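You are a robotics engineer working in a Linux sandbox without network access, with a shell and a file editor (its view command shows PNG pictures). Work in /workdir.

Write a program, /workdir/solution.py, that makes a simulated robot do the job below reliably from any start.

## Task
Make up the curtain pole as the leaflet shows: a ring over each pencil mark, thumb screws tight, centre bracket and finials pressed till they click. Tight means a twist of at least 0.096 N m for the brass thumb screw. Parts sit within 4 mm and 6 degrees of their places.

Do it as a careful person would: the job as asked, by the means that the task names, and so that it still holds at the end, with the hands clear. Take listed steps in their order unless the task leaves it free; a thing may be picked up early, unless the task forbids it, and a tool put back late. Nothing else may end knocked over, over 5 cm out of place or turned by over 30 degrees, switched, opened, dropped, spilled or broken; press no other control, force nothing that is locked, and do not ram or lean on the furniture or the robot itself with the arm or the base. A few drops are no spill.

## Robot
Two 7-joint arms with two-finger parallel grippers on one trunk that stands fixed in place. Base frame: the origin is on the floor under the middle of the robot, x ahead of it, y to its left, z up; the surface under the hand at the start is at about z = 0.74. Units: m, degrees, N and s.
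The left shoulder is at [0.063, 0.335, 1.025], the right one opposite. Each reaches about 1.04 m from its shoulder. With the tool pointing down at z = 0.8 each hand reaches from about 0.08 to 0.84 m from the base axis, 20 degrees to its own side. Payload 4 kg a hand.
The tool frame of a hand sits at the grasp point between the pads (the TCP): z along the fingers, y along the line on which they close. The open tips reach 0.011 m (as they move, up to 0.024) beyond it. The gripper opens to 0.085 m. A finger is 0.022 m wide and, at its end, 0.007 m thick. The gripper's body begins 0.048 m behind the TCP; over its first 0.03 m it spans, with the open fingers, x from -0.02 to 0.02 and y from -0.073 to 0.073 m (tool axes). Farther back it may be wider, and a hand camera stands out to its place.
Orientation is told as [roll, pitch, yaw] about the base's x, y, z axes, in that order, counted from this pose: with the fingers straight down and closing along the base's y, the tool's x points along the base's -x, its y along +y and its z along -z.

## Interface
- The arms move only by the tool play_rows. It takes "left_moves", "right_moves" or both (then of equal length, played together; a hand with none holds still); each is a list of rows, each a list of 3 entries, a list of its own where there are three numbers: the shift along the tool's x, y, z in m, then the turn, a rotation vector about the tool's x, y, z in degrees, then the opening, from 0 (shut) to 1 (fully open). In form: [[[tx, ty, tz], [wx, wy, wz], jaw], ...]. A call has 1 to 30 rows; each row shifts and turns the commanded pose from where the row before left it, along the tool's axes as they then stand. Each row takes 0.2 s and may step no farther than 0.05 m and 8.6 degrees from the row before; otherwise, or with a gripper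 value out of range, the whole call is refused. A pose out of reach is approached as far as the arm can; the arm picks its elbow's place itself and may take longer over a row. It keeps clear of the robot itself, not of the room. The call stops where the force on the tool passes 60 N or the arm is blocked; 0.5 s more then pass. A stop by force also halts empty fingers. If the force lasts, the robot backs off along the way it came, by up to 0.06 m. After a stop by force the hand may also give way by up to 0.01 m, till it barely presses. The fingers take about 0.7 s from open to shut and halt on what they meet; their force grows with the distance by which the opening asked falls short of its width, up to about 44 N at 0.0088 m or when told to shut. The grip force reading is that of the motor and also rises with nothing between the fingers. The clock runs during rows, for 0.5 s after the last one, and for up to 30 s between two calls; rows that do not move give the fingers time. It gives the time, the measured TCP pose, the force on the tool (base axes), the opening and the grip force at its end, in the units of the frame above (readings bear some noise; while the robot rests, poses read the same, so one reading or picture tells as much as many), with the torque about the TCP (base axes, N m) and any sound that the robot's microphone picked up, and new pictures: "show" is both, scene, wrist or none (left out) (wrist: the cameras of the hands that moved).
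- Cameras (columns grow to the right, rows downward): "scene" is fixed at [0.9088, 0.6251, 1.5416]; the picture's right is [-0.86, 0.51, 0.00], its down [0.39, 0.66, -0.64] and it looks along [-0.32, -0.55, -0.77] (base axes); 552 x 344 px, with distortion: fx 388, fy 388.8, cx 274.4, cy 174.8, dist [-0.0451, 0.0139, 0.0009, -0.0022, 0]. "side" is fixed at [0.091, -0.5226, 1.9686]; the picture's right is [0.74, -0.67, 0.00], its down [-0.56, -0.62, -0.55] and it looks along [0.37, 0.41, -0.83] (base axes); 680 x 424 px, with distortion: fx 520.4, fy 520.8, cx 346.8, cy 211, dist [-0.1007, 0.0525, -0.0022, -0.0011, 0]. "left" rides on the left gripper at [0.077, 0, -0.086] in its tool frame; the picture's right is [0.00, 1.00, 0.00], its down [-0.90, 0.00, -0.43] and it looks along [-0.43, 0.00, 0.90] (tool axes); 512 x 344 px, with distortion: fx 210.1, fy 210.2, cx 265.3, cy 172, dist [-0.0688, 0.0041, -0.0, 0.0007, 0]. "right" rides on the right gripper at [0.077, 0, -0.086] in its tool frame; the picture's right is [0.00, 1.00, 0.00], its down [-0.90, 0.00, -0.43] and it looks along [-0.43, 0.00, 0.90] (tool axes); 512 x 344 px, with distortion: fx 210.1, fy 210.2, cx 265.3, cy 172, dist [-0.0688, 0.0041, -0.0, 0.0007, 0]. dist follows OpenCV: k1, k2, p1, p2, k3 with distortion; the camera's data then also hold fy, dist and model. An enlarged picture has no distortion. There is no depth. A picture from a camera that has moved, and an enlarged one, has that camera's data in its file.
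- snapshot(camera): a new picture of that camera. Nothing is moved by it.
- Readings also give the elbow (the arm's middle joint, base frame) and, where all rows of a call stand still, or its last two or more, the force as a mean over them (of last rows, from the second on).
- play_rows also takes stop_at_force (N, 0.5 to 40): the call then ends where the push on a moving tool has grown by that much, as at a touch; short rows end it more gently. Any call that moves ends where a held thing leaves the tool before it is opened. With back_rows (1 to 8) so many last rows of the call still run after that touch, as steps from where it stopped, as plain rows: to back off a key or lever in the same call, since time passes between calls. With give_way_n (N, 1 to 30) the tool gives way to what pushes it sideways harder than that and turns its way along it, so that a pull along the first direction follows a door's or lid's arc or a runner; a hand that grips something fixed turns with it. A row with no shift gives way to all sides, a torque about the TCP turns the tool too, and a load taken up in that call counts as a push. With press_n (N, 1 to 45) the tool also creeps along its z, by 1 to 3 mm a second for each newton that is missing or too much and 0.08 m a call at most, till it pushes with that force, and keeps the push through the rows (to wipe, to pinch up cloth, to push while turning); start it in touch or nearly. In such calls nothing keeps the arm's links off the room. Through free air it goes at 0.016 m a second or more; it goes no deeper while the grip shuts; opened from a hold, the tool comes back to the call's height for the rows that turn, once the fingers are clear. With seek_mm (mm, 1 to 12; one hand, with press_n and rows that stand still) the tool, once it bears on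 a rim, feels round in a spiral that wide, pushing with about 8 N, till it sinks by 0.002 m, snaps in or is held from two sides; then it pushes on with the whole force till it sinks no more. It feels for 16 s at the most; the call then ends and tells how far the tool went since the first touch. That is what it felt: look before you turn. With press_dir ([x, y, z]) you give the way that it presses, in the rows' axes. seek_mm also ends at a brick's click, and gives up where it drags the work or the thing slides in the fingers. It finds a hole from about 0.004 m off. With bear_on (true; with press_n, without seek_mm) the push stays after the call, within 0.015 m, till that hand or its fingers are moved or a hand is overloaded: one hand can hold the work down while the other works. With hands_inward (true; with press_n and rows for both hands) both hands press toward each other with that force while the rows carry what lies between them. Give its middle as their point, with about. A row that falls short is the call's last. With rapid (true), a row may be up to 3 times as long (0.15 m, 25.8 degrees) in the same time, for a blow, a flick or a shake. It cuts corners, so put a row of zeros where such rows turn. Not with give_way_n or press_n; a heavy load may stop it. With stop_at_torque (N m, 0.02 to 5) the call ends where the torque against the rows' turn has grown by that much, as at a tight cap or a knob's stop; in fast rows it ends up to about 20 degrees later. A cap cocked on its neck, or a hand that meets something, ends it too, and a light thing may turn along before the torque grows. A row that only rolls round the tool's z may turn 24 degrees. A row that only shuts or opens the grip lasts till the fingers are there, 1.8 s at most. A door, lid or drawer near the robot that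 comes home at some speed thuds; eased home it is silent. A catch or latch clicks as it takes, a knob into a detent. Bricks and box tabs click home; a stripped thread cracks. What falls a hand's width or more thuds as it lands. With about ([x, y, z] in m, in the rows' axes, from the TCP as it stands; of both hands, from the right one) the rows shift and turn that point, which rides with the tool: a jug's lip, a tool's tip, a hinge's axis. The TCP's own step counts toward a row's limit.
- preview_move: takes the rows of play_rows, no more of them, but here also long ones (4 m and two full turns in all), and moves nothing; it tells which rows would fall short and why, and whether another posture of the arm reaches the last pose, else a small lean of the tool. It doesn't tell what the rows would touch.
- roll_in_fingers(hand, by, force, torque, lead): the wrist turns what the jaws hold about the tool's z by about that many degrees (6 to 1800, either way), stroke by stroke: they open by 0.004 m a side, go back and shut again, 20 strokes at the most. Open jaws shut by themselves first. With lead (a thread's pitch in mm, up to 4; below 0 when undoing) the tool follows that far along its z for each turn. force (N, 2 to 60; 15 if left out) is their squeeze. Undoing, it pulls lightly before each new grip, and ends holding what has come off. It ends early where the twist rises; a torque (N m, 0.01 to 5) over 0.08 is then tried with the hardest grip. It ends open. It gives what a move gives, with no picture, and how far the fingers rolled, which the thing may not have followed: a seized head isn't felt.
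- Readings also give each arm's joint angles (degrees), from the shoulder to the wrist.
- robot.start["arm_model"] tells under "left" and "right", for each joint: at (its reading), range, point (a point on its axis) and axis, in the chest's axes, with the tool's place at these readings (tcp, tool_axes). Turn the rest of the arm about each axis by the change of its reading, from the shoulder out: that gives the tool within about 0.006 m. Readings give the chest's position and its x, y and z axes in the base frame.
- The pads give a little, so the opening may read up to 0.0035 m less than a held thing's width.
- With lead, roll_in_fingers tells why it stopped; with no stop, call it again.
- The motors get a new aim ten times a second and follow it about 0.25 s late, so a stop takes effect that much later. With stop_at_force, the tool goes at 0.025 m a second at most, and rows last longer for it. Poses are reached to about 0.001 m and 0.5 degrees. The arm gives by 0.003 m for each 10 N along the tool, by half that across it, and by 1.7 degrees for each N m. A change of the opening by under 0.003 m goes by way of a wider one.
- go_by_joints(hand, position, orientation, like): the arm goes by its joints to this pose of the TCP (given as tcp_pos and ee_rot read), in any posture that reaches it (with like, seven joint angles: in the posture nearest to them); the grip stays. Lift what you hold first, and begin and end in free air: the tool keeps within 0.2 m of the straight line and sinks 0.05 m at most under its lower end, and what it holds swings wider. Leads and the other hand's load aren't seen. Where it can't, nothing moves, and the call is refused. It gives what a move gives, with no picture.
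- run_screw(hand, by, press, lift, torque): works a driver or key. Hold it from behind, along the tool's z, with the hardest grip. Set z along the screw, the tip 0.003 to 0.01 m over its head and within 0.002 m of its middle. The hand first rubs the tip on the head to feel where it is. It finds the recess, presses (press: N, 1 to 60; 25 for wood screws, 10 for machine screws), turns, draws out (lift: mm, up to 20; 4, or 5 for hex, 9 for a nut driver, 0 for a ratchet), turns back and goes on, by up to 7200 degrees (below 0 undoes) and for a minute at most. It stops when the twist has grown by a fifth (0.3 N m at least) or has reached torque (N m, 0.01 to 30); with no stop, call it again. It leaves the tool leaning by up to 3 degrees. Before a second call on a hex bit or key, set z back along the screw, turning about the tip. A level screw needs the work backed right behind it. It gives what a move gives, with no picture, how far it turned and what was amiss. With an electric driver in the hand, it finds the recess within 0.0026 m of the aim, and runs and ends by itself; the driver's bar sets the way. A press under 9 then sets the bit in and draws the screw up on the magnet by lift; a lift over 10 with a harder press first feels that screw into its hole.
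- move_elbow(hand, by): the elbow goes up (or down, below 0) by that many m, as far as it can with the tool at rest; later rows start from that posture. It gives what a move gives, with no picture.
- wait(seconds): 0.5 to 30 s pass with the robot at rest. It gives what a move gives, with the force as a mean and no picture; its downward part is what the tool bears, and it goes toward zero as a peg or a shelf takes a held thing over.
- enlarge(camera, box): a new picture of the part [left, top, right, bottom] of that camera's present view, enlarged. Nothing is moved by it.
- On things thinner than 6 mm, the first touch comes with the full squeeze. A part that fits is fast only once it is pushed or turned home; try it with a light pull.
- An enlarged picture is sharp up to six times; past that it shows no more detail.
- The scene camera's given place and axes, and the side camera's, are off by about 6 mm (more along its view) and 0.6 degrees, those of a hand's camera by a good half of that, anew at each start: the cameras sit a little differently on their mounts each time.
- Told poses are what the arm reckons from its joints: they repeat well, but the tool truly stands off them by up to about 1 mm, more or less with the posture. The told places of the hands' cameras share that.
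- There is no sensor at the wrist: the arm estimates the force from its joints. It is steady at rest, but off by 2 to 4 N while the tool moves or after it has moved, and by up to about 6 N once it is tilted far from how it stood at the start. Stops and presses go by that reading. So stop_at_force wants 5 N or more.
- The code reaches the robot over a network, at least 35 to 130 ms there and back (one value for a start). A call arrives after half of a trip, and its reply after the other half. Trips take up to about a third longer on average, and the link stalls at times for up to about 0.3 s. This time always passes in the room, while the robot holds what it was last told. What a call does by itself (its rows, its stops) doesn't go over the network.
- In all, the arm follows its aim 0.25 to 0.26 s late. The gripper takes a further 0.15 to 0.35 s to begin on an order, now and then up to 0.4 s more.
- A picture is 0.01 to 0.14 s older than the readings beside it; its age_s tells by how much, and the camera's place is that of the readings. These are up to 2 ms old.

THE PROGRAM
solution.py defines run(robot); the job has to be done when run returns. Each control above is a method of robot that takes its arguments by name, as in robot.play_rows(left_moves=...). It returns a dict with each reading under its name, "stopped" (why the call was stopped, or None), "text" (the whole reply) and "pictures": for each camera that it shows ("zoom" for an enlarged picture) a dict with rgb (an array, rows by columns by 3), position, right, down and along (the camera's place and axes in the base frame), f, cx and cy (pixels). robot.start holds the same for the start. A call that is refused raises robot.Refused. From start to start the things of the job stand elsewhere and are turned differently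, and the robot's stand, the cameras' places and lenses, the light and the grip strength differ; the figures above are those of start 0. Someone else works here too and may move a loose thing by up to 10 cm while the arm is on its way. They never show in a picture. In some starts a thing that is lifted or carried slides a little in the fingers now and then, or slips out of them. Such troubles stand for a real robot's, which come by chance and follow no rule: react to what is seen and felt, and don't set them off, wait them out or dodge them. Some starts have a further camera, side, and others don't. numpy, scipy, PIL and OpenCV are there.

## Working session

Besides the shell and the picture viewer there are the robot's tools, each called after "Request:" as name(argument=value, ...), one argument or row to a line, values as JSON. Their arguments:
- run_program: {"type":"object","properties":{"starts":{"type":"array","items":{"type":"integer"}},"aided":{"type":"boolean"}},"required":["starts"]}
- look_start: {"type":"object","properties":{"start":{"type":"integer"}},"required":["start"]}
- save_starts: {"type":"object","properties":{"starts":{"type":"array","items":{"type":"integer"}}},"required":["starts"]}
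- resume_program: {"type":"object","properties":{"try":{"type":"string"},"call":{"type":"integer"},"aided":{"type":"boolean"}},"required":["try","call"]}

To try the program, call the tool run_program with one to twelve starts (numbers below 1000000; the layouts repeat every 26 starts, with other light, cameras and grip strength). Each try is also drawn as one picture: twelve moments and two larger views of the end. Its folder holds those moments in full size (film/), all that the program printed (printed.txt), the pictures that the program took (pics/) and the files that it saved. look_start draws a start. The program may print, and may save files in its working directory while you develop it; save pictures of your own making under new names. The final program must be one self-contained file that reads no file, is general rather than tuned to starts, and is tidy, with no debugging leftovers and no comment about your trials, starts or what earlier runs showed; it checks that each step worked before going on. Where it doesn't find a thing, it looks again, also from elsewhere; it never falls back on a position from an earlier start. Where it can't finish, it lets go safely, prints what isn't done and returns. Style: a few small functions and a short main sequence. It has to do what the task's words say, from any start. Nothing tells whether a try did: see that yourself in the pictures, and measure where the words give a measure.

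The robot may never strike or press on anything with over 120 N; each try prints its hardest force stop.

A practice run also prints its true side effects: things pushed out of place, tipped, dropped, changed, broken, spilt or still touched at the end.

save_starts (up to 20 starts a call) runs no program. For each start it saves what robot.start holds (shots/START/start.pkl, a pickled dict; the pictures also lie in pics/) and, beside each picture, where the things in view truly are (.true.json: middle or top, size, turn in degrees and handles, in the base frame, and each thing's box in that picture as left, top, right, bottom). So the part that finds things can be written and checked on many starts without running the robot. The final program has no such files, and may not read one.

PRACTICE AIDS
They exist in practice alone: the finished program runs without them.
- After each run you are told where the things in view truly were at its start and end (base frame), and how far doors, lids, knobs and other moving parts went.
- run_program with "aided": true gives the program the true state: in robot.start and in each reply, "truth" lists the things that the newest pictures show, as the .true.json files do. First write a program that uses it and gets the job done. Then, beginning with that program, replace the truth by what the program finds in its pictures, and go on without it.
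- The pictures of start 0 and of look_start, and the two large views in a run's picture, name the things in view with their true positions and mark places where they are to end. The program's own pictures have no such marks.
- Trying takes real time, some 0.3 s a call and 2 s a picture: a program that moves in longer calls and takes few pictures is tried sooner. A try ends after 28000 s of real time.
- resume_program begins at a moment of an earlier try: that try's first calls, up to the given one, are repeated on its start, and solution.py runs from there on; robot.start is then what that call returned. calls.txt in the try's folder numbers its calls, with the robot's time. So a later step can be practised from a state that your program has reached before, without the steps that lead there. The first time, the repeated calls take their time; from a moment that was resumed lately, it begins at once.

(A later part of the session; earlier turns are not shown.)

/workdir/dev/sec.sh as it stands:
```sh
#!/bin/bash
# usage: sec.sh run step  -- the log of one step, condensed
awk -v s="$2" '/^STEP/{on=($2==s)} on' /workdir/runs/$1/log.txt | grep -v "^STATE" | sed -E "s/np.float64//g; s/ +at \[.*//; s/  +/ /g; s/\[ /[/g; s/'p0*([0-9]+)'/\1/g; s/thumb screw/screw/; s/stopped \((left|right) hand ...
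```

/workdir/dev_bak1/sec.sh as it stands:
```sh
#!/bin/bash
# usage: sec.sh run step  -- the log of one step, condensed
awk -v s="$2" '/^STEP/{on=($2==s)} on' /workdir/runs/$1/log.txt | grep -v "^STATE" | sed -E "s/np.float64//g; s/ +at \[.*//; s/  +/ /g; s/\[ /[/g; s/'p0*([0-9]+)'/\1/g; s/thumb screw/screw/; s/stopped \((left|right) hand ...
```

```bash
cd /workdir/dev; ./sec.sh 031_start160 3 | sed -n '13,42p' | cut -c1-190; ./sec.sh 031_start160 13 | sed -n '10,20p' | cut -c1-150
```

```text
 #114 238.3 go l0 [0.7648 0.1881 0.9897] [-10.1 14.5 89.8] F [-0.6 0.8 -1.1] g 0.0155 39.7 [2, 54, -12, 34, -2, 80, 80] 
 #115 239.7 go l0 [0.785 0.1877 0.8845] [-10.2 14.5 89.8] F [0.2 -0.1 -1.2] g 0.0155 39.5 [-1, 62, -22, 40, 7, 68, 79] 
 fit half pole [116] d=[-0.09 0.83 -0.15] r=[-0.43 -0.03 1.13] q=0.80 n=105
 fit half pole [116] d=[-0.27 0.44 -1.99] r=[-0.69 -0.99 1.42] q=0.75 n=105
 fit batten [117] d=[1.05 0.35 0.05] r=[0. -0. -0.1] q=1.00 n=297
 #118 242.2 pl r1 [0.6004 -0.3799 1.0395] [0.0 22.1 -179.9] F [-0.2 1.22 -0.4] g 0.0 30.6 
 #119 244.6 go r0 [0.7866 -0.1976 0.8527] [-0.1 20.1 -148.0] F [0.4 1.0 0.8] g 0.0 30.7 [2, 57, -12, 55, 2, 50, 24] 
 #120 245.8 pl r3 [0.8037 -0.1871 0.7975] [-0.1 20.1 -147.9] F [-0.6 0.9 0.5] g 0.0 31.0 
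 #121 248.0 pl r8 {'press_n': 25, 'bear_on': True} [0.8051 -0.1871 0.7902] [0.2 20.6 -147.9] F [-7.37 -1.59 16.54] g 0.0 30.1 
 #122 249.8 pl l2 [0.7866 0.1883 0.8449] [-10.6 15.0 90.2] F [-0.1 0.5 -0.2] g 0.0155 39.8 
 fit half pole [123] d=[-0.08 0.25 0.24] r=[-0.01 -0.34 -0.08] q=0.90 n=103
 fit half pole [123] d=[-0.32 0.31 -0.08] r=[-0.16 -1.73 -0.14] q=0.92 n=103
 fit batten [124] d=[-0.07 -0.1 -0.1 ] r=[0. 0. 0.03] q=1.00 n=321
 #125 252.7 pl l10 {'stop_at_force': 14} [0.7893 0.1461 0.8453] [-10.7 15.1 90.0] F [0.7 4.3 -1.2] g 0.0155 39.9 
 fit batten [126] d=[1.24 -0.58 -0.03] r=[-0. 0. -0.03] q=1.00 n=290
 fit half pole [127] d=[-0.1 0.2 0.31] r=[-0.06 -0.27 0.11] q=0.91 n=58
 fit half pole [127] d=[-0.42 0.18 0.3 ] r=[-0.17 -2.95 0.15] q=0.93 n=59
 SHORT [0.4574 -0.1716 1.1745]
 #128 254.2 pl l1 [0.7884 0.1429 0.8447] [-10.7 15.1 90.0] F [-0.05 1.83 -0.25] g 0.0236 0.1 
 #129 255.5 pl l3 [0.7772 0.158 0.901] [-10.7 15.1 90.0] F [0.4 0.6 -0.1] g 0.0236 0.0 
 #130 256.9 pl r4 [0.785 -0.1989 0.8316] [-0.2 19.4 -147.6] F [0.0 -0.8 0.2] g 0.0 30.9 
TROUBLE left half pole the right hand fell short ['fit_pole:1656', '__exit__:148', 'held_down:1538']
ALLTRUE [('batten', [0.797, 0.05, 0.758], 92.0, 0), ('pole', [0.619, 0.083, 0.764], 153.0, 90), ('bracket', [0.657, -0.099, 0.779], -36.0, 0), ('pole', [0.793, 0.16, 0.828], -3.0, 92), ('bra
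 #133 259.7 go r0 [0.5993 -0.38 1.0397] [0.2 21.9 179.9] F [0.2 0.9 -0.2] g 0.0 30.7 [-25, 20, -26, 90, 10, 50, -2] 
 #134 267.4 go l0 [0.6 -0.02 1.0307] [-0.1 24.8 179.8] F [0.8 -0.1 -0.5] g 0.0236 0.1 [41, 33, 1, 68, 17, 60, -46] 
 #136 269.3 go l0 [0.5996 0.1198 1.0306] [0.0 24.8 179.8] F [-0.3 0.2 -0.4] g 0.0236 0.0 [27, 23, 0, 86, 14, 50, -34] 
 #138 271.2 go l0 [0.5999 0.2602 1.0301] [0.0 24.8 179.8] F [0.5 -1.0 -1.9] g 0.0236 0.0 [9, 17, -1, 94, 6, 44, -13] 
 #140 273.5 go l0 [0.5996 0.3999 1.0291] [0.0 24.7 179.8] F [-0.5 -0.1 0.0] g 0.0236 0.2 [-11, 17, -2, 94, -5, 44, 13] 
 #142 274.7 go l0 [0.5999 0.3798 1.0397] [-0.3 21.8 179.7] F [0.3 0.1 0.2] g 0.0236 0.0 [-8, 18, -1, 90, -2, 50, 8] 
 #143 277.7 go r0 [0.6002 -0.0998 1.0298] [-0.1 24.8 -179.8] F [0.0 -0.4 -0.5] g 0.0 30.9 [15, 26, -22, 84, 28, 54, -46] 
 #452 746.6 pl l1 [0.5444 -0.2196 0.7781] [0.2 62.1 86.1] F [-1.8 1.2 0.1] g 0.0279 0.0 
 #453 748.0 pl l1 [0.5445 -0.2196 0.7781] [0.1 62.1 86.0] F [-1.49 1.3 0.36] g 0.0139 39.7 
 fit end bracket [454] d=[-0.76 -0.11 0.02] r=[0. -0. 0.65] q=1.00 n=78
 #455 749.5 pl l4 [0.5429 -0.2197 0.8379] [0.2 62.0 86.1] F [-0.2 1.2 -2.0] g 0.0139 39.5 
 #456 751.4 go l0 [0.5226 -0.2203 0.9898] [0.3 62.0 86.1] F [-1.0 1.9 -1.3] g 0.0139 40.2 [5, 57, -52, 79, -29, 29, 89] 
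 #457 757.2 go l0 [0.6066 0.0887 0.851] [0.9 22.9 132.8] F [-1.1 -0.4 -1.5] g 0.0139 40.1 [-12, 51, -52, 93, 49, 37, -10] 
 #458 763.2 go l0 [0.753 0.3002 0.9903] [-0.5 61.9 -178.3] F [0.5 -1.0 -3.4] g 0.0139 40.3 [-31, 49, -60, 107, 133, 47, -111] 
 #459 765.8 go l0 [0.7732 0.3001 0.8456] [-0.4 62.0 -178.0] F [0.1 -1.5 -4.2] g 0.0139 39.6 [-27, 68, -54, 106, 154, 57, -120] 
 fit end bracket [460] d=[-0.42 -0.5 -0.11] r=[-0.35 0.14 -0.67] q=0.94 n=63
 fit end bracket [460] d=[-0.37 -0.19 -0.55] r=[-0.61 -0.1 -1.11] q=0.95 n=63
 fit batten [461] d=[2.6 -1.57 0.05] r=[-0. 0. 0.4] q=0.57 n=221
```

```bash
cd /workdir/dev; for s in 157 160 167 168; do grep -h "fit batten" ../runs/031_start$s/log.txt | grep -v "'p[0-9]*', " | awk -v s=$s '{for(i=1;i<=NF;i++) if($i ~ /^q=/){q=substr($i,3); if(q<0.85) printf "%s%s ",$3,q}} END{print " <-" s}'; done; ./sec.sh 031_start167 13 | sed -n '1,75p' | grep -v "go [lr]0" | cut -c1-170 | sed -n '10,62p'
```

```text
['p0278']0.82 ['p0581']0.84 ['p0612']0.77 ['p0612']0.77 ['p0612']0.38 ['p0612']0.33 ['p0612']0.37 ['p0612']0.32  <-157
['p0461']0.57 ['p0461']0.56 ['p0461']0.25 ['p0461']0.21 ['p0461']0.25 ['p0461']0.18 ['p0506']0.61 ['p0506']0.62 ['p0506']0.21 ['p0506']0.22 ['p0506']0.26 ['p0506']0.19 ['p0552']0.62 ['p0552']0.61 ['p0552']0.23 ['p0552']0.22 ['p0552']0.26 ['p0552']0.20 ['p0597']0.63 ['p0597']0.65 ['p0597']0.23 ['p0597']0.22 ['p0597']0.27 ['p0597']0.16  <-160
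['p0196']0.77 ['p0196']0.78 ['p0196']0.44 ['p0196']0.44 ['p0196']0.36 ['p0196']0.46 ['p0482']0.20 ['p0691']0.08 ['p0691']0.80 ['p0715']0.84  <-167
['p0560']0.69 ['p0560']0.69 ['p0560']0.29 ['p0560']0.31 ['p0560']0.25 ['p0560']0.29 ['p0606']0.76 ['p0606']0.75 ['p0606']0.18 ['p0606']0.24 ['p0606']0.17 ['p0606']0.22 ['p0665']0.77 ['p0665']0.78 ['p0665']0.44 ['p0665']0.49 ['p0665']0.41 ['p0665']0.47  <-168
 #477 741.8 pl l4 [0.5194 -0.0067 0.8793] [0.0 20.0 -154.1] F [0.7 0.9 -1.9] g 0.026 25.7 
 fit end bracket [481] d=[0.96 0.04 0.96] r=[-0.14 -0.07 -0.05] q=0.77 n=65
 fit end bracket [481] d=[0.61 -0.02 1.84] r=[-0.2 1.56 -0.16] q=0.80 n=64
 fit batten [482] d=[0. -1.04 0.04] r=[-0. -0. 0.03] q=0.20 n=377
 fit batten [482] d=[6.02 -0.97 0.29] r=[-0. -0. -0.03] q=0.94 n=377
 #483 754.5 pl r1 [0.6003 -0.3799 1.0399] [0.3 22.0 -179.8] F [0.37 -1.59 0.21] g 0.0299 0.0 
 fit half pole [486, 487] d=[-0.15 -0.25 -0.31] r=[-0.13 -0. -0.27] q=0.96 n=214
 #488 764.8 pl r3 [0.7308 0.0537 0.8353] [-54.8 2.4 104.4] F [0.5 -1.2 0.7] g 0.0299 0.0 
 #489 766.0 pl r1 [0.7305 0.0537 0.8351] [-54.8 2.2 104.3] F [1.18 -1.56 1.12] g 0.0161 24.8 
 #490 766.8 pl r1 [0.7304 0.053 0.8375] [-54.6 -0.2 104.6] F [0.1 -2.9 -0.3] g 0.0156 25.3 
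 fit half pole [491, 492] d=[0.08 -0.02 0.03] r=[-0.13 -0. -0.07] q=0.77 n=166
 fit half pole [493, 494] d=[0.08 -0. 0.04] r=[-0.02 -0. -0.03] q=0.76 n=168
 fit half pole [495, 496] d=[0.04 -0.01 0. ] r=[-0.11 -0. 0.06] q=0.79 n=166
 #497 768.2 pl l2 [0.7008 0.2233 0.8479] [0.0 20.2 104.5] F [-0.5 0.6 -0.4] g 0.026 25.8 
 #498 769.1 pl l1 [0.7045 0.208 0.8487] [0.0 20.1 104.5] F [-0.3 0.2 0.4] g 0.026 26.0 
 fit end bracket [499] d=[0.37 -0.01 0.3 ] r=[0. -0.03 -0. ] q=0.68 n=40
 fit end bracket [499] d=[0.7 -0.06 0.33] r=[0.09 1.2 -0.16] q=0.97 n=40
 fit batten [500] d=[0.11 -0.22 0.04] r=[-0. -0. 0.05] q=1.00 n=327
 #501 770.0 pl l1 [0.7048 0.208 0.848] [0.2 19.6 104.6] F [-0.8 0.5 0.4] g 0.026 25.0 
 #502 771.8 pl l5 {'stop_at_force': 6} [0.7045 0.2077 0.8442] [-0.3 19.4 104.3] F [-0.7 0.4 2.6] g 0.026 25.2 stopped in row 5 (left hand): the force on the tool changed 
 #503 774.8 pl l11 {'stop_at_force': 10} [0.7134 0.1731 0.8452] [0.0 18.6 104.4] F [-1.0 0.6 1.1] g 0.0255 25.9 stopped in row 11 (left hand): the force on the tool chang
 fit batten [504] d=[1.02 -2.94 -0. ] r=[0. -0. -0.13] q=0.99 n=235
 #505 776.5 pl l5 [0.7072 0.2041 0.8451] [0.1 19.4 104.2] F [1.8 -0.5 4.1] g 0.0255 26.1 
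 #506 777.2 pl l1 [0.7064 0.2075 0.845] [0.3 19.1 104.3] F [1.1 0.2 1.0] g 0.0255 25.8 
 fit end bracket [507] d=[0.85 -0.04 0.66] r=[0.02 -0.18 -0.04] q=0.95 n=38
 fit end bracket [507] d=[0.83 -0.05 0.37] r=[0.11 -2.15 -0.22] q=1.00 n=38
 fit batten [508] d=[0.45 -0.02 0.01] r=[0. 0. -0.02] q=1.00 n=342
 #509 778.2 pl l1 [0.7066 0.2061 0.8494] [-0.3 18.8 104.1] F [0.0 0.7 0.4] g 0.0255 25.8 
 #510 779.1 pl l1 [0.7063 0.2067 0.8486] [0.0 19.4 103.8] F [-0.7 0.6 0.3] g 0.0255 25.6 
 #511 780.9 pl l5 {'stop_at_force': 6} [0.7066 0.2063 0.8452] [-0.4 19.2 103.7] F [-0.1 0.4 1.8] g 0.0255 25.8 stopped in row 5 (left hand): the force on the tool changed
 #512 783.9 pl l11 {'stop_at_force': 10} [0.7154 0.1704 0.8449] [0.3 18.6 104.3] F [-0.2 1.1 1.3] g 0.026 25.6 stopped in row 11 (left hand): the force on the tool change
 fit batten [513] d=[0.58 -1.43 0.06] r=[-0. -0. -0.08] q=0.98 n=243
 #514 785.6 pl l5 [0.7082 0.2051 0.845] [-0.2 19.9 104.2] F [1.2 0.0 2.9] g 0.026 26.1 
 #515 786.3 pl l1 [0.7073 0.2055 0.8473] [-0.1 19.7 104.1] F [0.5 1.0 -0.7] g 0.026 25.4 
 fit end bracket [516] d=[-0.17 -0.02 -0.16] r=[0.01 -0.01 -0.02] q=0.82 n=39
 fit end bracket [516] d=[-0.23 -0.02 -0.5 ] r=[0.04 -1.95 -0.06] q=0.87 n=39
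 fit batten [517] d=[0.43 0.04 0.06] r=[-0. -0. -0.02] q=1.00 n=335
 #518 787.3 pl l1 [0.7086 0.2061 0.849] [0.0 19.2 104.2] F [0.6 1.0 -0.3] g 0.026 25.7 
 #519 788.0 pl l1 [0.7076 0.2051 0.8484] [0.0 19.2 104.2] F [0.8 0.7 0.6] g 0.026 25.6 
 #520 789.9 pl l6 {'stop_at_force': 6} [0.7081 0.2056 0.8449] [-0.1 19.7 104.1] F [0.1 -0.2 1.5] g 0.026 25.3 stopped in row 6 (left hand): the force on the tool changed 
 #521 792.8 pl l11 {'stop_at_force': 10} [0.7163 0.171 0.8445] [0.1 19.3 104.2] F [-0.8 1.9 -0.3] g 0.0255 25.4 stopped in row 11 (left hand): the force on the tool chang
 fit batten [522] d=[0.09 -0.8 -0.01] r=[0. -0. -0.06] q=0.97 n=259
 #523 794.5 pl l5 [0.7088 0.2047 0.8448] [0.0 19.4 103.7] F [0.9 1.7 -0.1] g 0.0255 26.1 
TROUBLE left end bracket the end bracket does not go into its shoe ['fit_end_bracket:1857']
ALLTRUE [('batten', [0.765, -0.031, 0.758], -76.0, 0), ('pole', [0.739, 0.077, 0.83], -166.0, 90), ('bracket', [0.657, -0.583, 0.779], 0.0, 0), ('pole', [0.791, -0.139, 0
 #526 797.6 pl l8 {'stop_at_force': 15} [0.6948 0.2199 0.8866] [-0.2 19.8 104.6] F [-2.8 -0.2 0.5] g 0.0255 25.6 
 #527 798.7 pl r1 [0.7341 0.0496 0.8376] [-54.9 -0.4 103.8] F [1.02 -1.92 0.27] g 0.0255 0.0 
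 #528 801.3 pl r6 {'stop_at_force': 15} [0.6934 0.0394 0.8661] [-54.8 -0.4 103.8] F [2.6 -0.9 0.6] g 0.0255 0.0 
```

```bash
cd /workdir/dev; ls -la; wc -l *.py; cat build.sh off.sh sec.sh
```

```text
total 248
drwxr-xr-x 2 agent agent  4096 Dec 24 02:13 .
drwxr-xr-x 9 agent agent  4096 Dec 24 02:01 ..
-rw-r--r-- 1 agent agent  1937 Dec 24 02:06 a_geom.py
-rw-r--r-- 1 agent agent  3099 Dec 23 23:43 b_kin.py
-rwxr-xr-x 1 agent agent   434 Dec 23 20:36 build.sh
-rw-r--r-- 1 agent agent  3651 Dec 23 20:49 c_shape.py
-rw-r--r-- 1 agent agent   600 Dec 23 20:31 cal_009_start0.pkl
-rw-r--r-- 1 agent agent   600 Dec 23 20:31 cal_009_start21.pkl
-rw-r--r-- 1 agent agent  9732 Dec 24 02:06 d_see.py
-rw-r--r-- 1 agent agent  6949 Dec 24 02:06 e_parts.py
-rw-r--r-- 1 agent agent 14933 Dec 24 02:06 f_arm.py
-rw-r--r-- 1 agent agent  3150 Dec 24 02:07 g_find.py
-rw-r--r-- 1 agent agent 11011 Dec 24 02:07 g_survey.py
-rw-r--r-- 1 agent agent 12726 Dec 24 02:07 h_hold.py
-rw-r--r-- 1 agent agent 19459 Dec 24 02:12 i_steps.py
-rw-r--r-- 1 agent agent   794 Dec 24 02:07 k_main.py
-rw-r--r-- 1 agent agent  1499 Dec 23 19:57 lib0.py
-rw-r--r-- 1 agent agent  1006 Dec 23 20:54 m_1.py
-rw-r--r-- 1 agent agent  1447 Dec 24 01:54 m_10.py
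-rw-r--r-- 1 agent agent  1407 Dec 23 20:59 m_2.py
-rw-r--r-- 1 agent agent  1714 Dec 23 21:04 m_3.py
-rw-r--r-- 1 agent agent   303 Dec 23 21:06 m_3a.py
-rw-r--r-- 1 agent agent  1111 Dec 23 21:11 m_4.py
-rw-r--r-- 1 agent agent  1183 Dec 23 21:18 m_5.py
-rw-r--r-- 1 agent agent  1692 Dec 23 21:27 m_6.py
-rw-r--r-- 1 agent agent  2174 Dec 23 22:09 m_7.py
-rw-r--r-- 1 agent agent   785 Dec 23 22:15 m_8.py
-rw-r--r-- 1 agent agent   423 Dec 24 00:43 m_9.py
-rw-r--r-- 1 agent agent  1949 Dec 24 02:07 m_full.py
-rw-r--r-- 1 agent agent  1957 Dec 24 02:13 m_quick.py
-rw-r--r-- 1 agent agent   533 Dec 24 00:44 m_survey.py
-rw-r--r-- 1 agent agent  1028 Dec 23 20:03 mont.py
-rwxr-xr-x 1 agent agent   199 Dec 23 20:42 off.sh
-rwxr-xr-x 1 agent agent   299 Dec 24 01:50 sec.sh
-rw-r--r-- 1 agent agent   385 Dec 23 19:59 truth.py
-rw-r--r-- 1 agent agent   705 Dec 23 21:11 v.py
-rw-r--r-- 1 agent agent  2837 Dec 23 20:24 x_util.py
-rw-r--r-- 1 agent agent  2268 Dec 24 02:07 y_draw.py
-rw-r--r-- 1 agent agent  3368 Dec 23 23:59 y_mock.py
-rw-r--r-- 1 agent agent  1387 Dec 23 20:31 y_off.py
-rw-r--r-- 1 agent agent   136 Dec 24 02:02 y_plain.txt
-rw-r--r-- 1 agent agent  2348 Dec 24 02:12 y_seq.txt
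-rw-r--r-- 1 agent agent  2313 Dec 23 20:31 y_shape.py
-rw-r--r-- 1 agent agent  1327 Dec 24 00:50 y_survey.txt
-rw-r--r-- 1 agent agent  8522 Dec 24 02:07 z_dev.py
    79 a_geom.py
    64 b_kin.py
    74 c_shape.py
   199 d_see.py
   138 e_parts.py
   327 f_arm.py
    74 g_find.py
   202 g_survey.py
   292 h_hold.py
   436 i_steps.py
    18 k_main.py
    31 lib0.py
    25 m_1.py
    27 m_10.py
    27 m_2.py
    33 m_3.py
     6 m_3a.py
    19 m_4.py
    20 m_5.py
    24 m_6.py
    37 m_7.py
    15 m_8.py
     7 m_9.py
    36 m_full.py
    37 m_quick.py
    15 m_survey.py
    17 mont.py
     8 truth.py
    13 v.py
    49 x_util.py
    34 y_draw.py
    50 y_mock.py
    21 y_off.py
    38 y_shape.py
   113 z_dev.py
  2605 total
#!/bin/bash
# usage: build.sh main.py [state.pkl]
cd /workdir/dev
cat [a-k]_*.py z_dev.py > /workdir/solution.py
if [ -n "$2" ]; then python3 -c "
import base64,zlib,sys,pickle
b=open('$2','rb').read(); print('STATE=%r'%base64.b64encode(zlib.compress(b)).decode()); print('resume at call',pickle.loads(b)['calls'],file=sys.stderr)" >> /workdir/solution.py; fi
cat $1 >> /workdir/solution.py
python3 -m py_compile /workdir/solution.py
#!/bin/bash
# usage: off.sh script.py [extra files]  -- runs script after the library
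cd /workdir/dev; s=$1; shift
cat [a-k]_*.py y_mock.py y_draw.py $s > /tmp/off_$$.py; python3 /tmp/off_$$.py "$@"
#!/bin/bash
# usage: sec.sh run step  -- the log of one step, condensed
awk -v s="$2" '/^STEP/{on=($2==s)} on' /workdir/runs/$1/log.txt | grep -v "^STATE" | sed -E "s/np.float64//g; s/ +at \[.*//; s/  +/ /g; s/\[ /[/g; s/'p0*([0-9]+)'/\1/g; s/thumb screw/screw/; s/stopped \((left|right) hand\)://"
```

```bash
cd /workdir/dev; cat a_geom.py b_kin.py c_shape.py
```

```text
import collections
import contextlib
import copy
import functools
import itertools

import cv2
import numpy as np
from scipy import ndimage
from scipy.spatial import ConvexHull
from scipy.spatial.distance import cdist
from scipy.spatial.transform import Rotation

# ---------------------------------------------------------------- poses (4 x 4 matrices, metres and degrees)

X, Y, Z = np.eye(3)
TOOL_DOWN = np.diag([-1.0, 1.0, -1.0])
inv = np.linalg.inv


def unit(v):
    return v / np.maximum(np.linalg.norm(v, axis=-1, keepdims=True), 1e-12)


def pose(p=(0, 0, 0), R=np.eye(3)):
    T = np.eye(4)
    T[:3, :3], T[:3, 3] = R, p
    return T


def shift(x=0.0, y=0.0, z=0.0):
    return pose((x, y, z))


def turn(axis, degrees):
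    return pose(R=Rotation.from_rotvec(np.asarray(axis) * degrees, degrees=True).as_matrix())


def twist(v):
    """Pose from a shift (m) and a rotation vector (rad)."""
    return pose(v[:3], Rotation.from_rotvec(v[3:]).as_matrix())


def apply(T, points):
    return np.asarray(points) @ T[:3, :3].T + T[:3, 3]


def standing(x, y, z, yaw=0.0):
    return shift(x, y, z) @ turn(Z, yaw)


def yaw_of(T):
    return np.degrees(np.arctan2(T[1, 0], T[0, 0]))


def rotvec(R):
    return Rotation.from_matrix(R[:3, :3]).as_rotvec(degrees=True)


def apart(A, B):
    """Distance and angle between two poses."""
    return np.linalg.norm(A[:3, 3] - B[:3, 3]), np.linalg.norm(rotvec(inv(A) @ B))


def angle(u, v):
    return np.degrees(np.arccos(np.clip(unit(u) @ unit(v), -1, 1)))


def between(A, B, s):
    """The pose a share s of the straight way from A to B."""
    R = A[:3, :3] @ Rotation.from_rotvec(s * rotvec(inv(A) @ B), degrees=True).as_matrix()
    return pose(A[:3, 3] + s * (B[:3, 3] - A[:3, 3]), R)


def leaning(heading, lean):
    """Tool orientation: camera uppermost, fingers leaning from straight down toward a heading."""
    return turn(Z, heading) @ turn(Y, -lean) @ turn(X, 180)


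# ---------------------------------------------------------------- arm kinematics

UPPER_ARM, FOREARM, WRIST_TO_TCP = 0.4207, 0.3143, 0.3095
JOINT_LOW = np.array([-175, -126, -175, 2, -175, -117, -175.0])
JOINT_HIGH = np.array([175, 126, 175, 145, 175, 117, 175.0])
JOINT_SIGNS = {"left": np.array([-1, 1, 1, 1, 1, 1, 1]), "right": np.array([1, 1, -1, 1, -1, 1, -1])}
SHOULDERS = {"left": np.array([0.06, 0.33, 1.025]), "right": np.array([0.06, -0.33, 1.025])}
OUTWARD = {"left": 1, "right": -1}
SWIVELS = np.arange(-40.0, 81.0, 10.0)


def _spin(axis, a):
    R = np.zeros(a.shape + (3, 3))
    i, j = (axis + 1) % 3, (axis + 2) % 3
    R[..., axis, axis] = 1
    R[..., i, i] = R[..., j, j] = np.cos(a)
    R[..., j, i], R[..., i, j] = np.sin(a), -np.sin(a)
    return R


def forward(side, joints):
    """Elbows, wrists and tool poses for an array of joint angles."""
    a = np.radians(joints) * JOINT_SIGNS[side]
    R = _spin(2, a[..., 0]) @ _spin(1, a[..., 1])
    elbow = SHOULDERS[side] + UPPER_ARM * R[..., 2]
    R = R @ _spin(2, a[..., 2]) @ _spin(1, a[..., 3])
    wrist = elbow + FOREARM * R[..., 2]
    R = R @ _spin(2, a[..., 4]) @ _spin(1, a[..., 5]) @ _spin(2, a[..., 6] + np.pi)
    T = np.zeros(R.shape[:-2] + (4, 4))
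    T[..., :3, :3], T[..., :3, 3], T[..., 3, 3] = R, wrist + WRIST_TO_TCP * R[..., 2], 1
    return elbow, wrist, T


def postures(side, T):
    """Joint angles that reach T, for each swivel of the elbow and either bend of the wrist, and their strain."""
    wrist = T[:3, 3] - WRIST_TO_TCP * T[:3, 2] - SHOULDERS[side]
    d = np.linalg.norm(wrist)
    line = wrist / d
    along = min((UPPER_ARM ** 2 - FOREARM ** 2 + d * d) / (2 * d), UPPER_ARM - 1e-6)
    up = unit(Z - line * line[2])
    out = OUTWARD[side] * np.cross(up, line)
    s = np.radians(SWIVELS)[:, None]
    elbow = along * line + np.sqrt(UPPER_ARM ** 2 - along ** 2) * (np.cos(s) * up + np.sin(s) * out)
    a1, a2 = np.arctan2(elbow[:, 1], elbow[:, 0]), np.arccos(elbow[:, 2] / UPPER_ARM)
    R = _spin(2, a1) @ _spin(1, a2)
    fore = np.einsum("nji,nj->ni", R, unit(wrist - elbow))
    a3, a4 = np.arctan2(fore[:, 1], fore[:, 0]), np.arccos(np.clip(fore[:, 2], -1, 1))
    M = np.swapaxes(R @ _spin(2, a3) @ _spin(1, a4), 1, 2) @ T[:3, :3] @ np.diag([-1.0, -1, 1])
    a5, a6 = np.arctan2(M[:, 1, 2], M[:, 0, 2]), np.arccos(np.clip(M[:, 2, 2], -1, 1))
    a7 = np.arctan2(M[:, 2, 1], -M[:, 2, 0])
    a = np.vstack([np.c_[a1, a2, a3, a4, a5, a6, a7], np.c_[a1, a2, a3, a4, a5 + np.pi, -a6, a7 + np.pi]])
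    joints = (np.degrees(a) * JOINT_SIGNS[side] + 180) % 360 - 180
    margin = np.minimum(joints - JOINT_LOW, JOINT_HIGH - joints)
    strain = (np.clip(1 - margin / [40, 25, 40, 35, 50, 25, 60], 0, None) ** 2).sum(1) * 3
    strain += (np.tile(SWIVELS - 15, 2) / 60) ** 2 + (np.clip(np.abs(joints[:, 2]) - 50, 0, None) / 60) ** 2
    strain += 4 * np.clip(1 - joints[:, 5] / 25, 0, 1.2) ** 2
    strain[(margin < [5, 5, 5, 8, 8, 5, 12]).any(1) | (d > UPPER_ARM + FOREARM - 0.004)] = np.inf
    return joints, strain


def strain_at(side, T):
    return postures(side, T)[1].min()


# ---------------------------------------------------------------- shapes
# A solid is a cloud of points that stands for its convex hull.

def box(centre, size, round_off=0.0):
    """Box, given in mm."""
    corners = np.array(list(itertools.product((-0.5, 0.5), repeat=3))) * (np.array(size) - 2 * round_off)
    if round_off:
        corners = (corners[:, None] + ball((0, 0, 0), round_off, 150) * 1000).reshape(-1, 3)
    return (corners + centre) / 1000


def ball(centre, radius, count=1500):
    k = np.arange(count) + 0.5
    z, a = 1 - 2 * k / count, k * np.pi * (3 - np.sqrt(5))
    return (np.c_[np.sqrt(1 - z * z) * np.cos(a), np.sqrt(1 - z * z) * np.sin(a), z] * radius + centre) / 1000


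def lathe(centre, axis, *profile):
    """Solid of revolution about a coordinate axis, from (place along the axis, radius) pairs in mm."""
    a = np.linspace(0, 2 * np.pi, 64, endpoint=False)[:, None]
    rim = np.cos(a) * np.roll(axis, 1) + np.sin(a) * np.roll(axis, 2)
    return (np.vstack([at * axis + radius * rim for at, radius in profile]) + centre) / 1000


def bar(start, end, radius, width):
    """A flat link of the gripper: round-ended in the y-z plane, of this width along x (metres)."""
    a = np.linspace(0, 2 * np.pi, 8, endpoint=False)
    rim = np.c_[np.cos(a), np.sin(a)] * radius
    flat = np.vstack([start + rim, end + rim])
    return np.vstack([np.c_[np.full(len(flat), x), flat] for x in (-width / 2, width / 2)])


def tip_reach(gap):
    """How far the finger tips reach beyond the TCP at this opening."""
    return np.sqrt(0.0575 ** 2 - (gap / 2 - 0.0055) ** 2) - 0.033


def finger_links(gap):
    """(start, end, radius, width) of the links of the finger on the +y side."""
    y, tip = gap / 2, tip_reach(gap)
    knuckle = np.array([y + 0.0257, tip - 0.051])
    swing = 0.8 * (1 - gap / 0.085)
    crank = np.array([0.0306 + 0.0317 * np.cos(swing - 0.12), -0.0835 + 0.0317 * np.sin(swing - 0.12)])
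    return [(np.array([y + 0.0037, tip - 0.0035]), np.array([y + 0.0037, tip - 0.034]), 0.0037, 0.022),
            (np.array([y + 0.009, tip - 0.013]), np.array([y + 0.009, tip - 0.043]), 0.005, 0.018),
            (np.array([y + 0.008, tip - 0.044]), knuckle, 0.007, 0.028),
            (np.array([y + 0.008, tip - 0.045]), np.array([0.0132, -0.0775]), 0.007, 0.039),
            (knuckle, crank, 0.007, 0.028),
            (crank, np.array([0.0306, -0.0835]), 0.008, 0.028)]


def hand_solids(gap):
    links = [bar(*link) for link in finger_links(gap)]
    pad = box((0, 500 * gap + 3.5, 1000 * tip_reach(gap) - 18.75), (22, 7, 37.5))
    fingers = [pad] + links[1:]
    return fingers + [s * (1, -1, 1) for s in fingers] + [box((0, 0, -100), (62, 80, 72))]


@functools.lru_cache(None)
def hand_balls(gap):
    """The gripper, its camera and the wrist as balls (x, y, z, radius) in the tool frame."""
    balls = [(x, gap / 2 + 0.0035, tip_reach(gap), 0.0) for x in (-0.011, 0.011)]
    for start, end, radius, width in finger_links(gap):
        along = np.linspace(start, end, int(np.linalg.norm(end - start) / (1.6 * radius)) + 2)
        across = np.linspace(radius - width / 2, width / 2 - radius, max(2, int(width / (1.7 * radius))))
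        balls += [(x, y, z, radius) for x in across for y, z in along]
    balls += [(x, -y, z, r) for x, y, z, r in balls]
    balls += [(x, y, -0.082, 0.02) for x in (-0.012, 0.012) for y in (-0.02, 0.02)]
    balls += [(0, 0, z, 0.046) for z in np.arange(-0.115, -0.32, -0.03)]
    balls += [(0.083, y, -0.098, 0.024) for y in (-0.008, 0.008)] + [(0.05, 0, -0.115, 0.02)]
    balls += [(0.056, y, -0.17, 0.026) for y in (-0.025, 0.025)]
    return np.array(balls)
```

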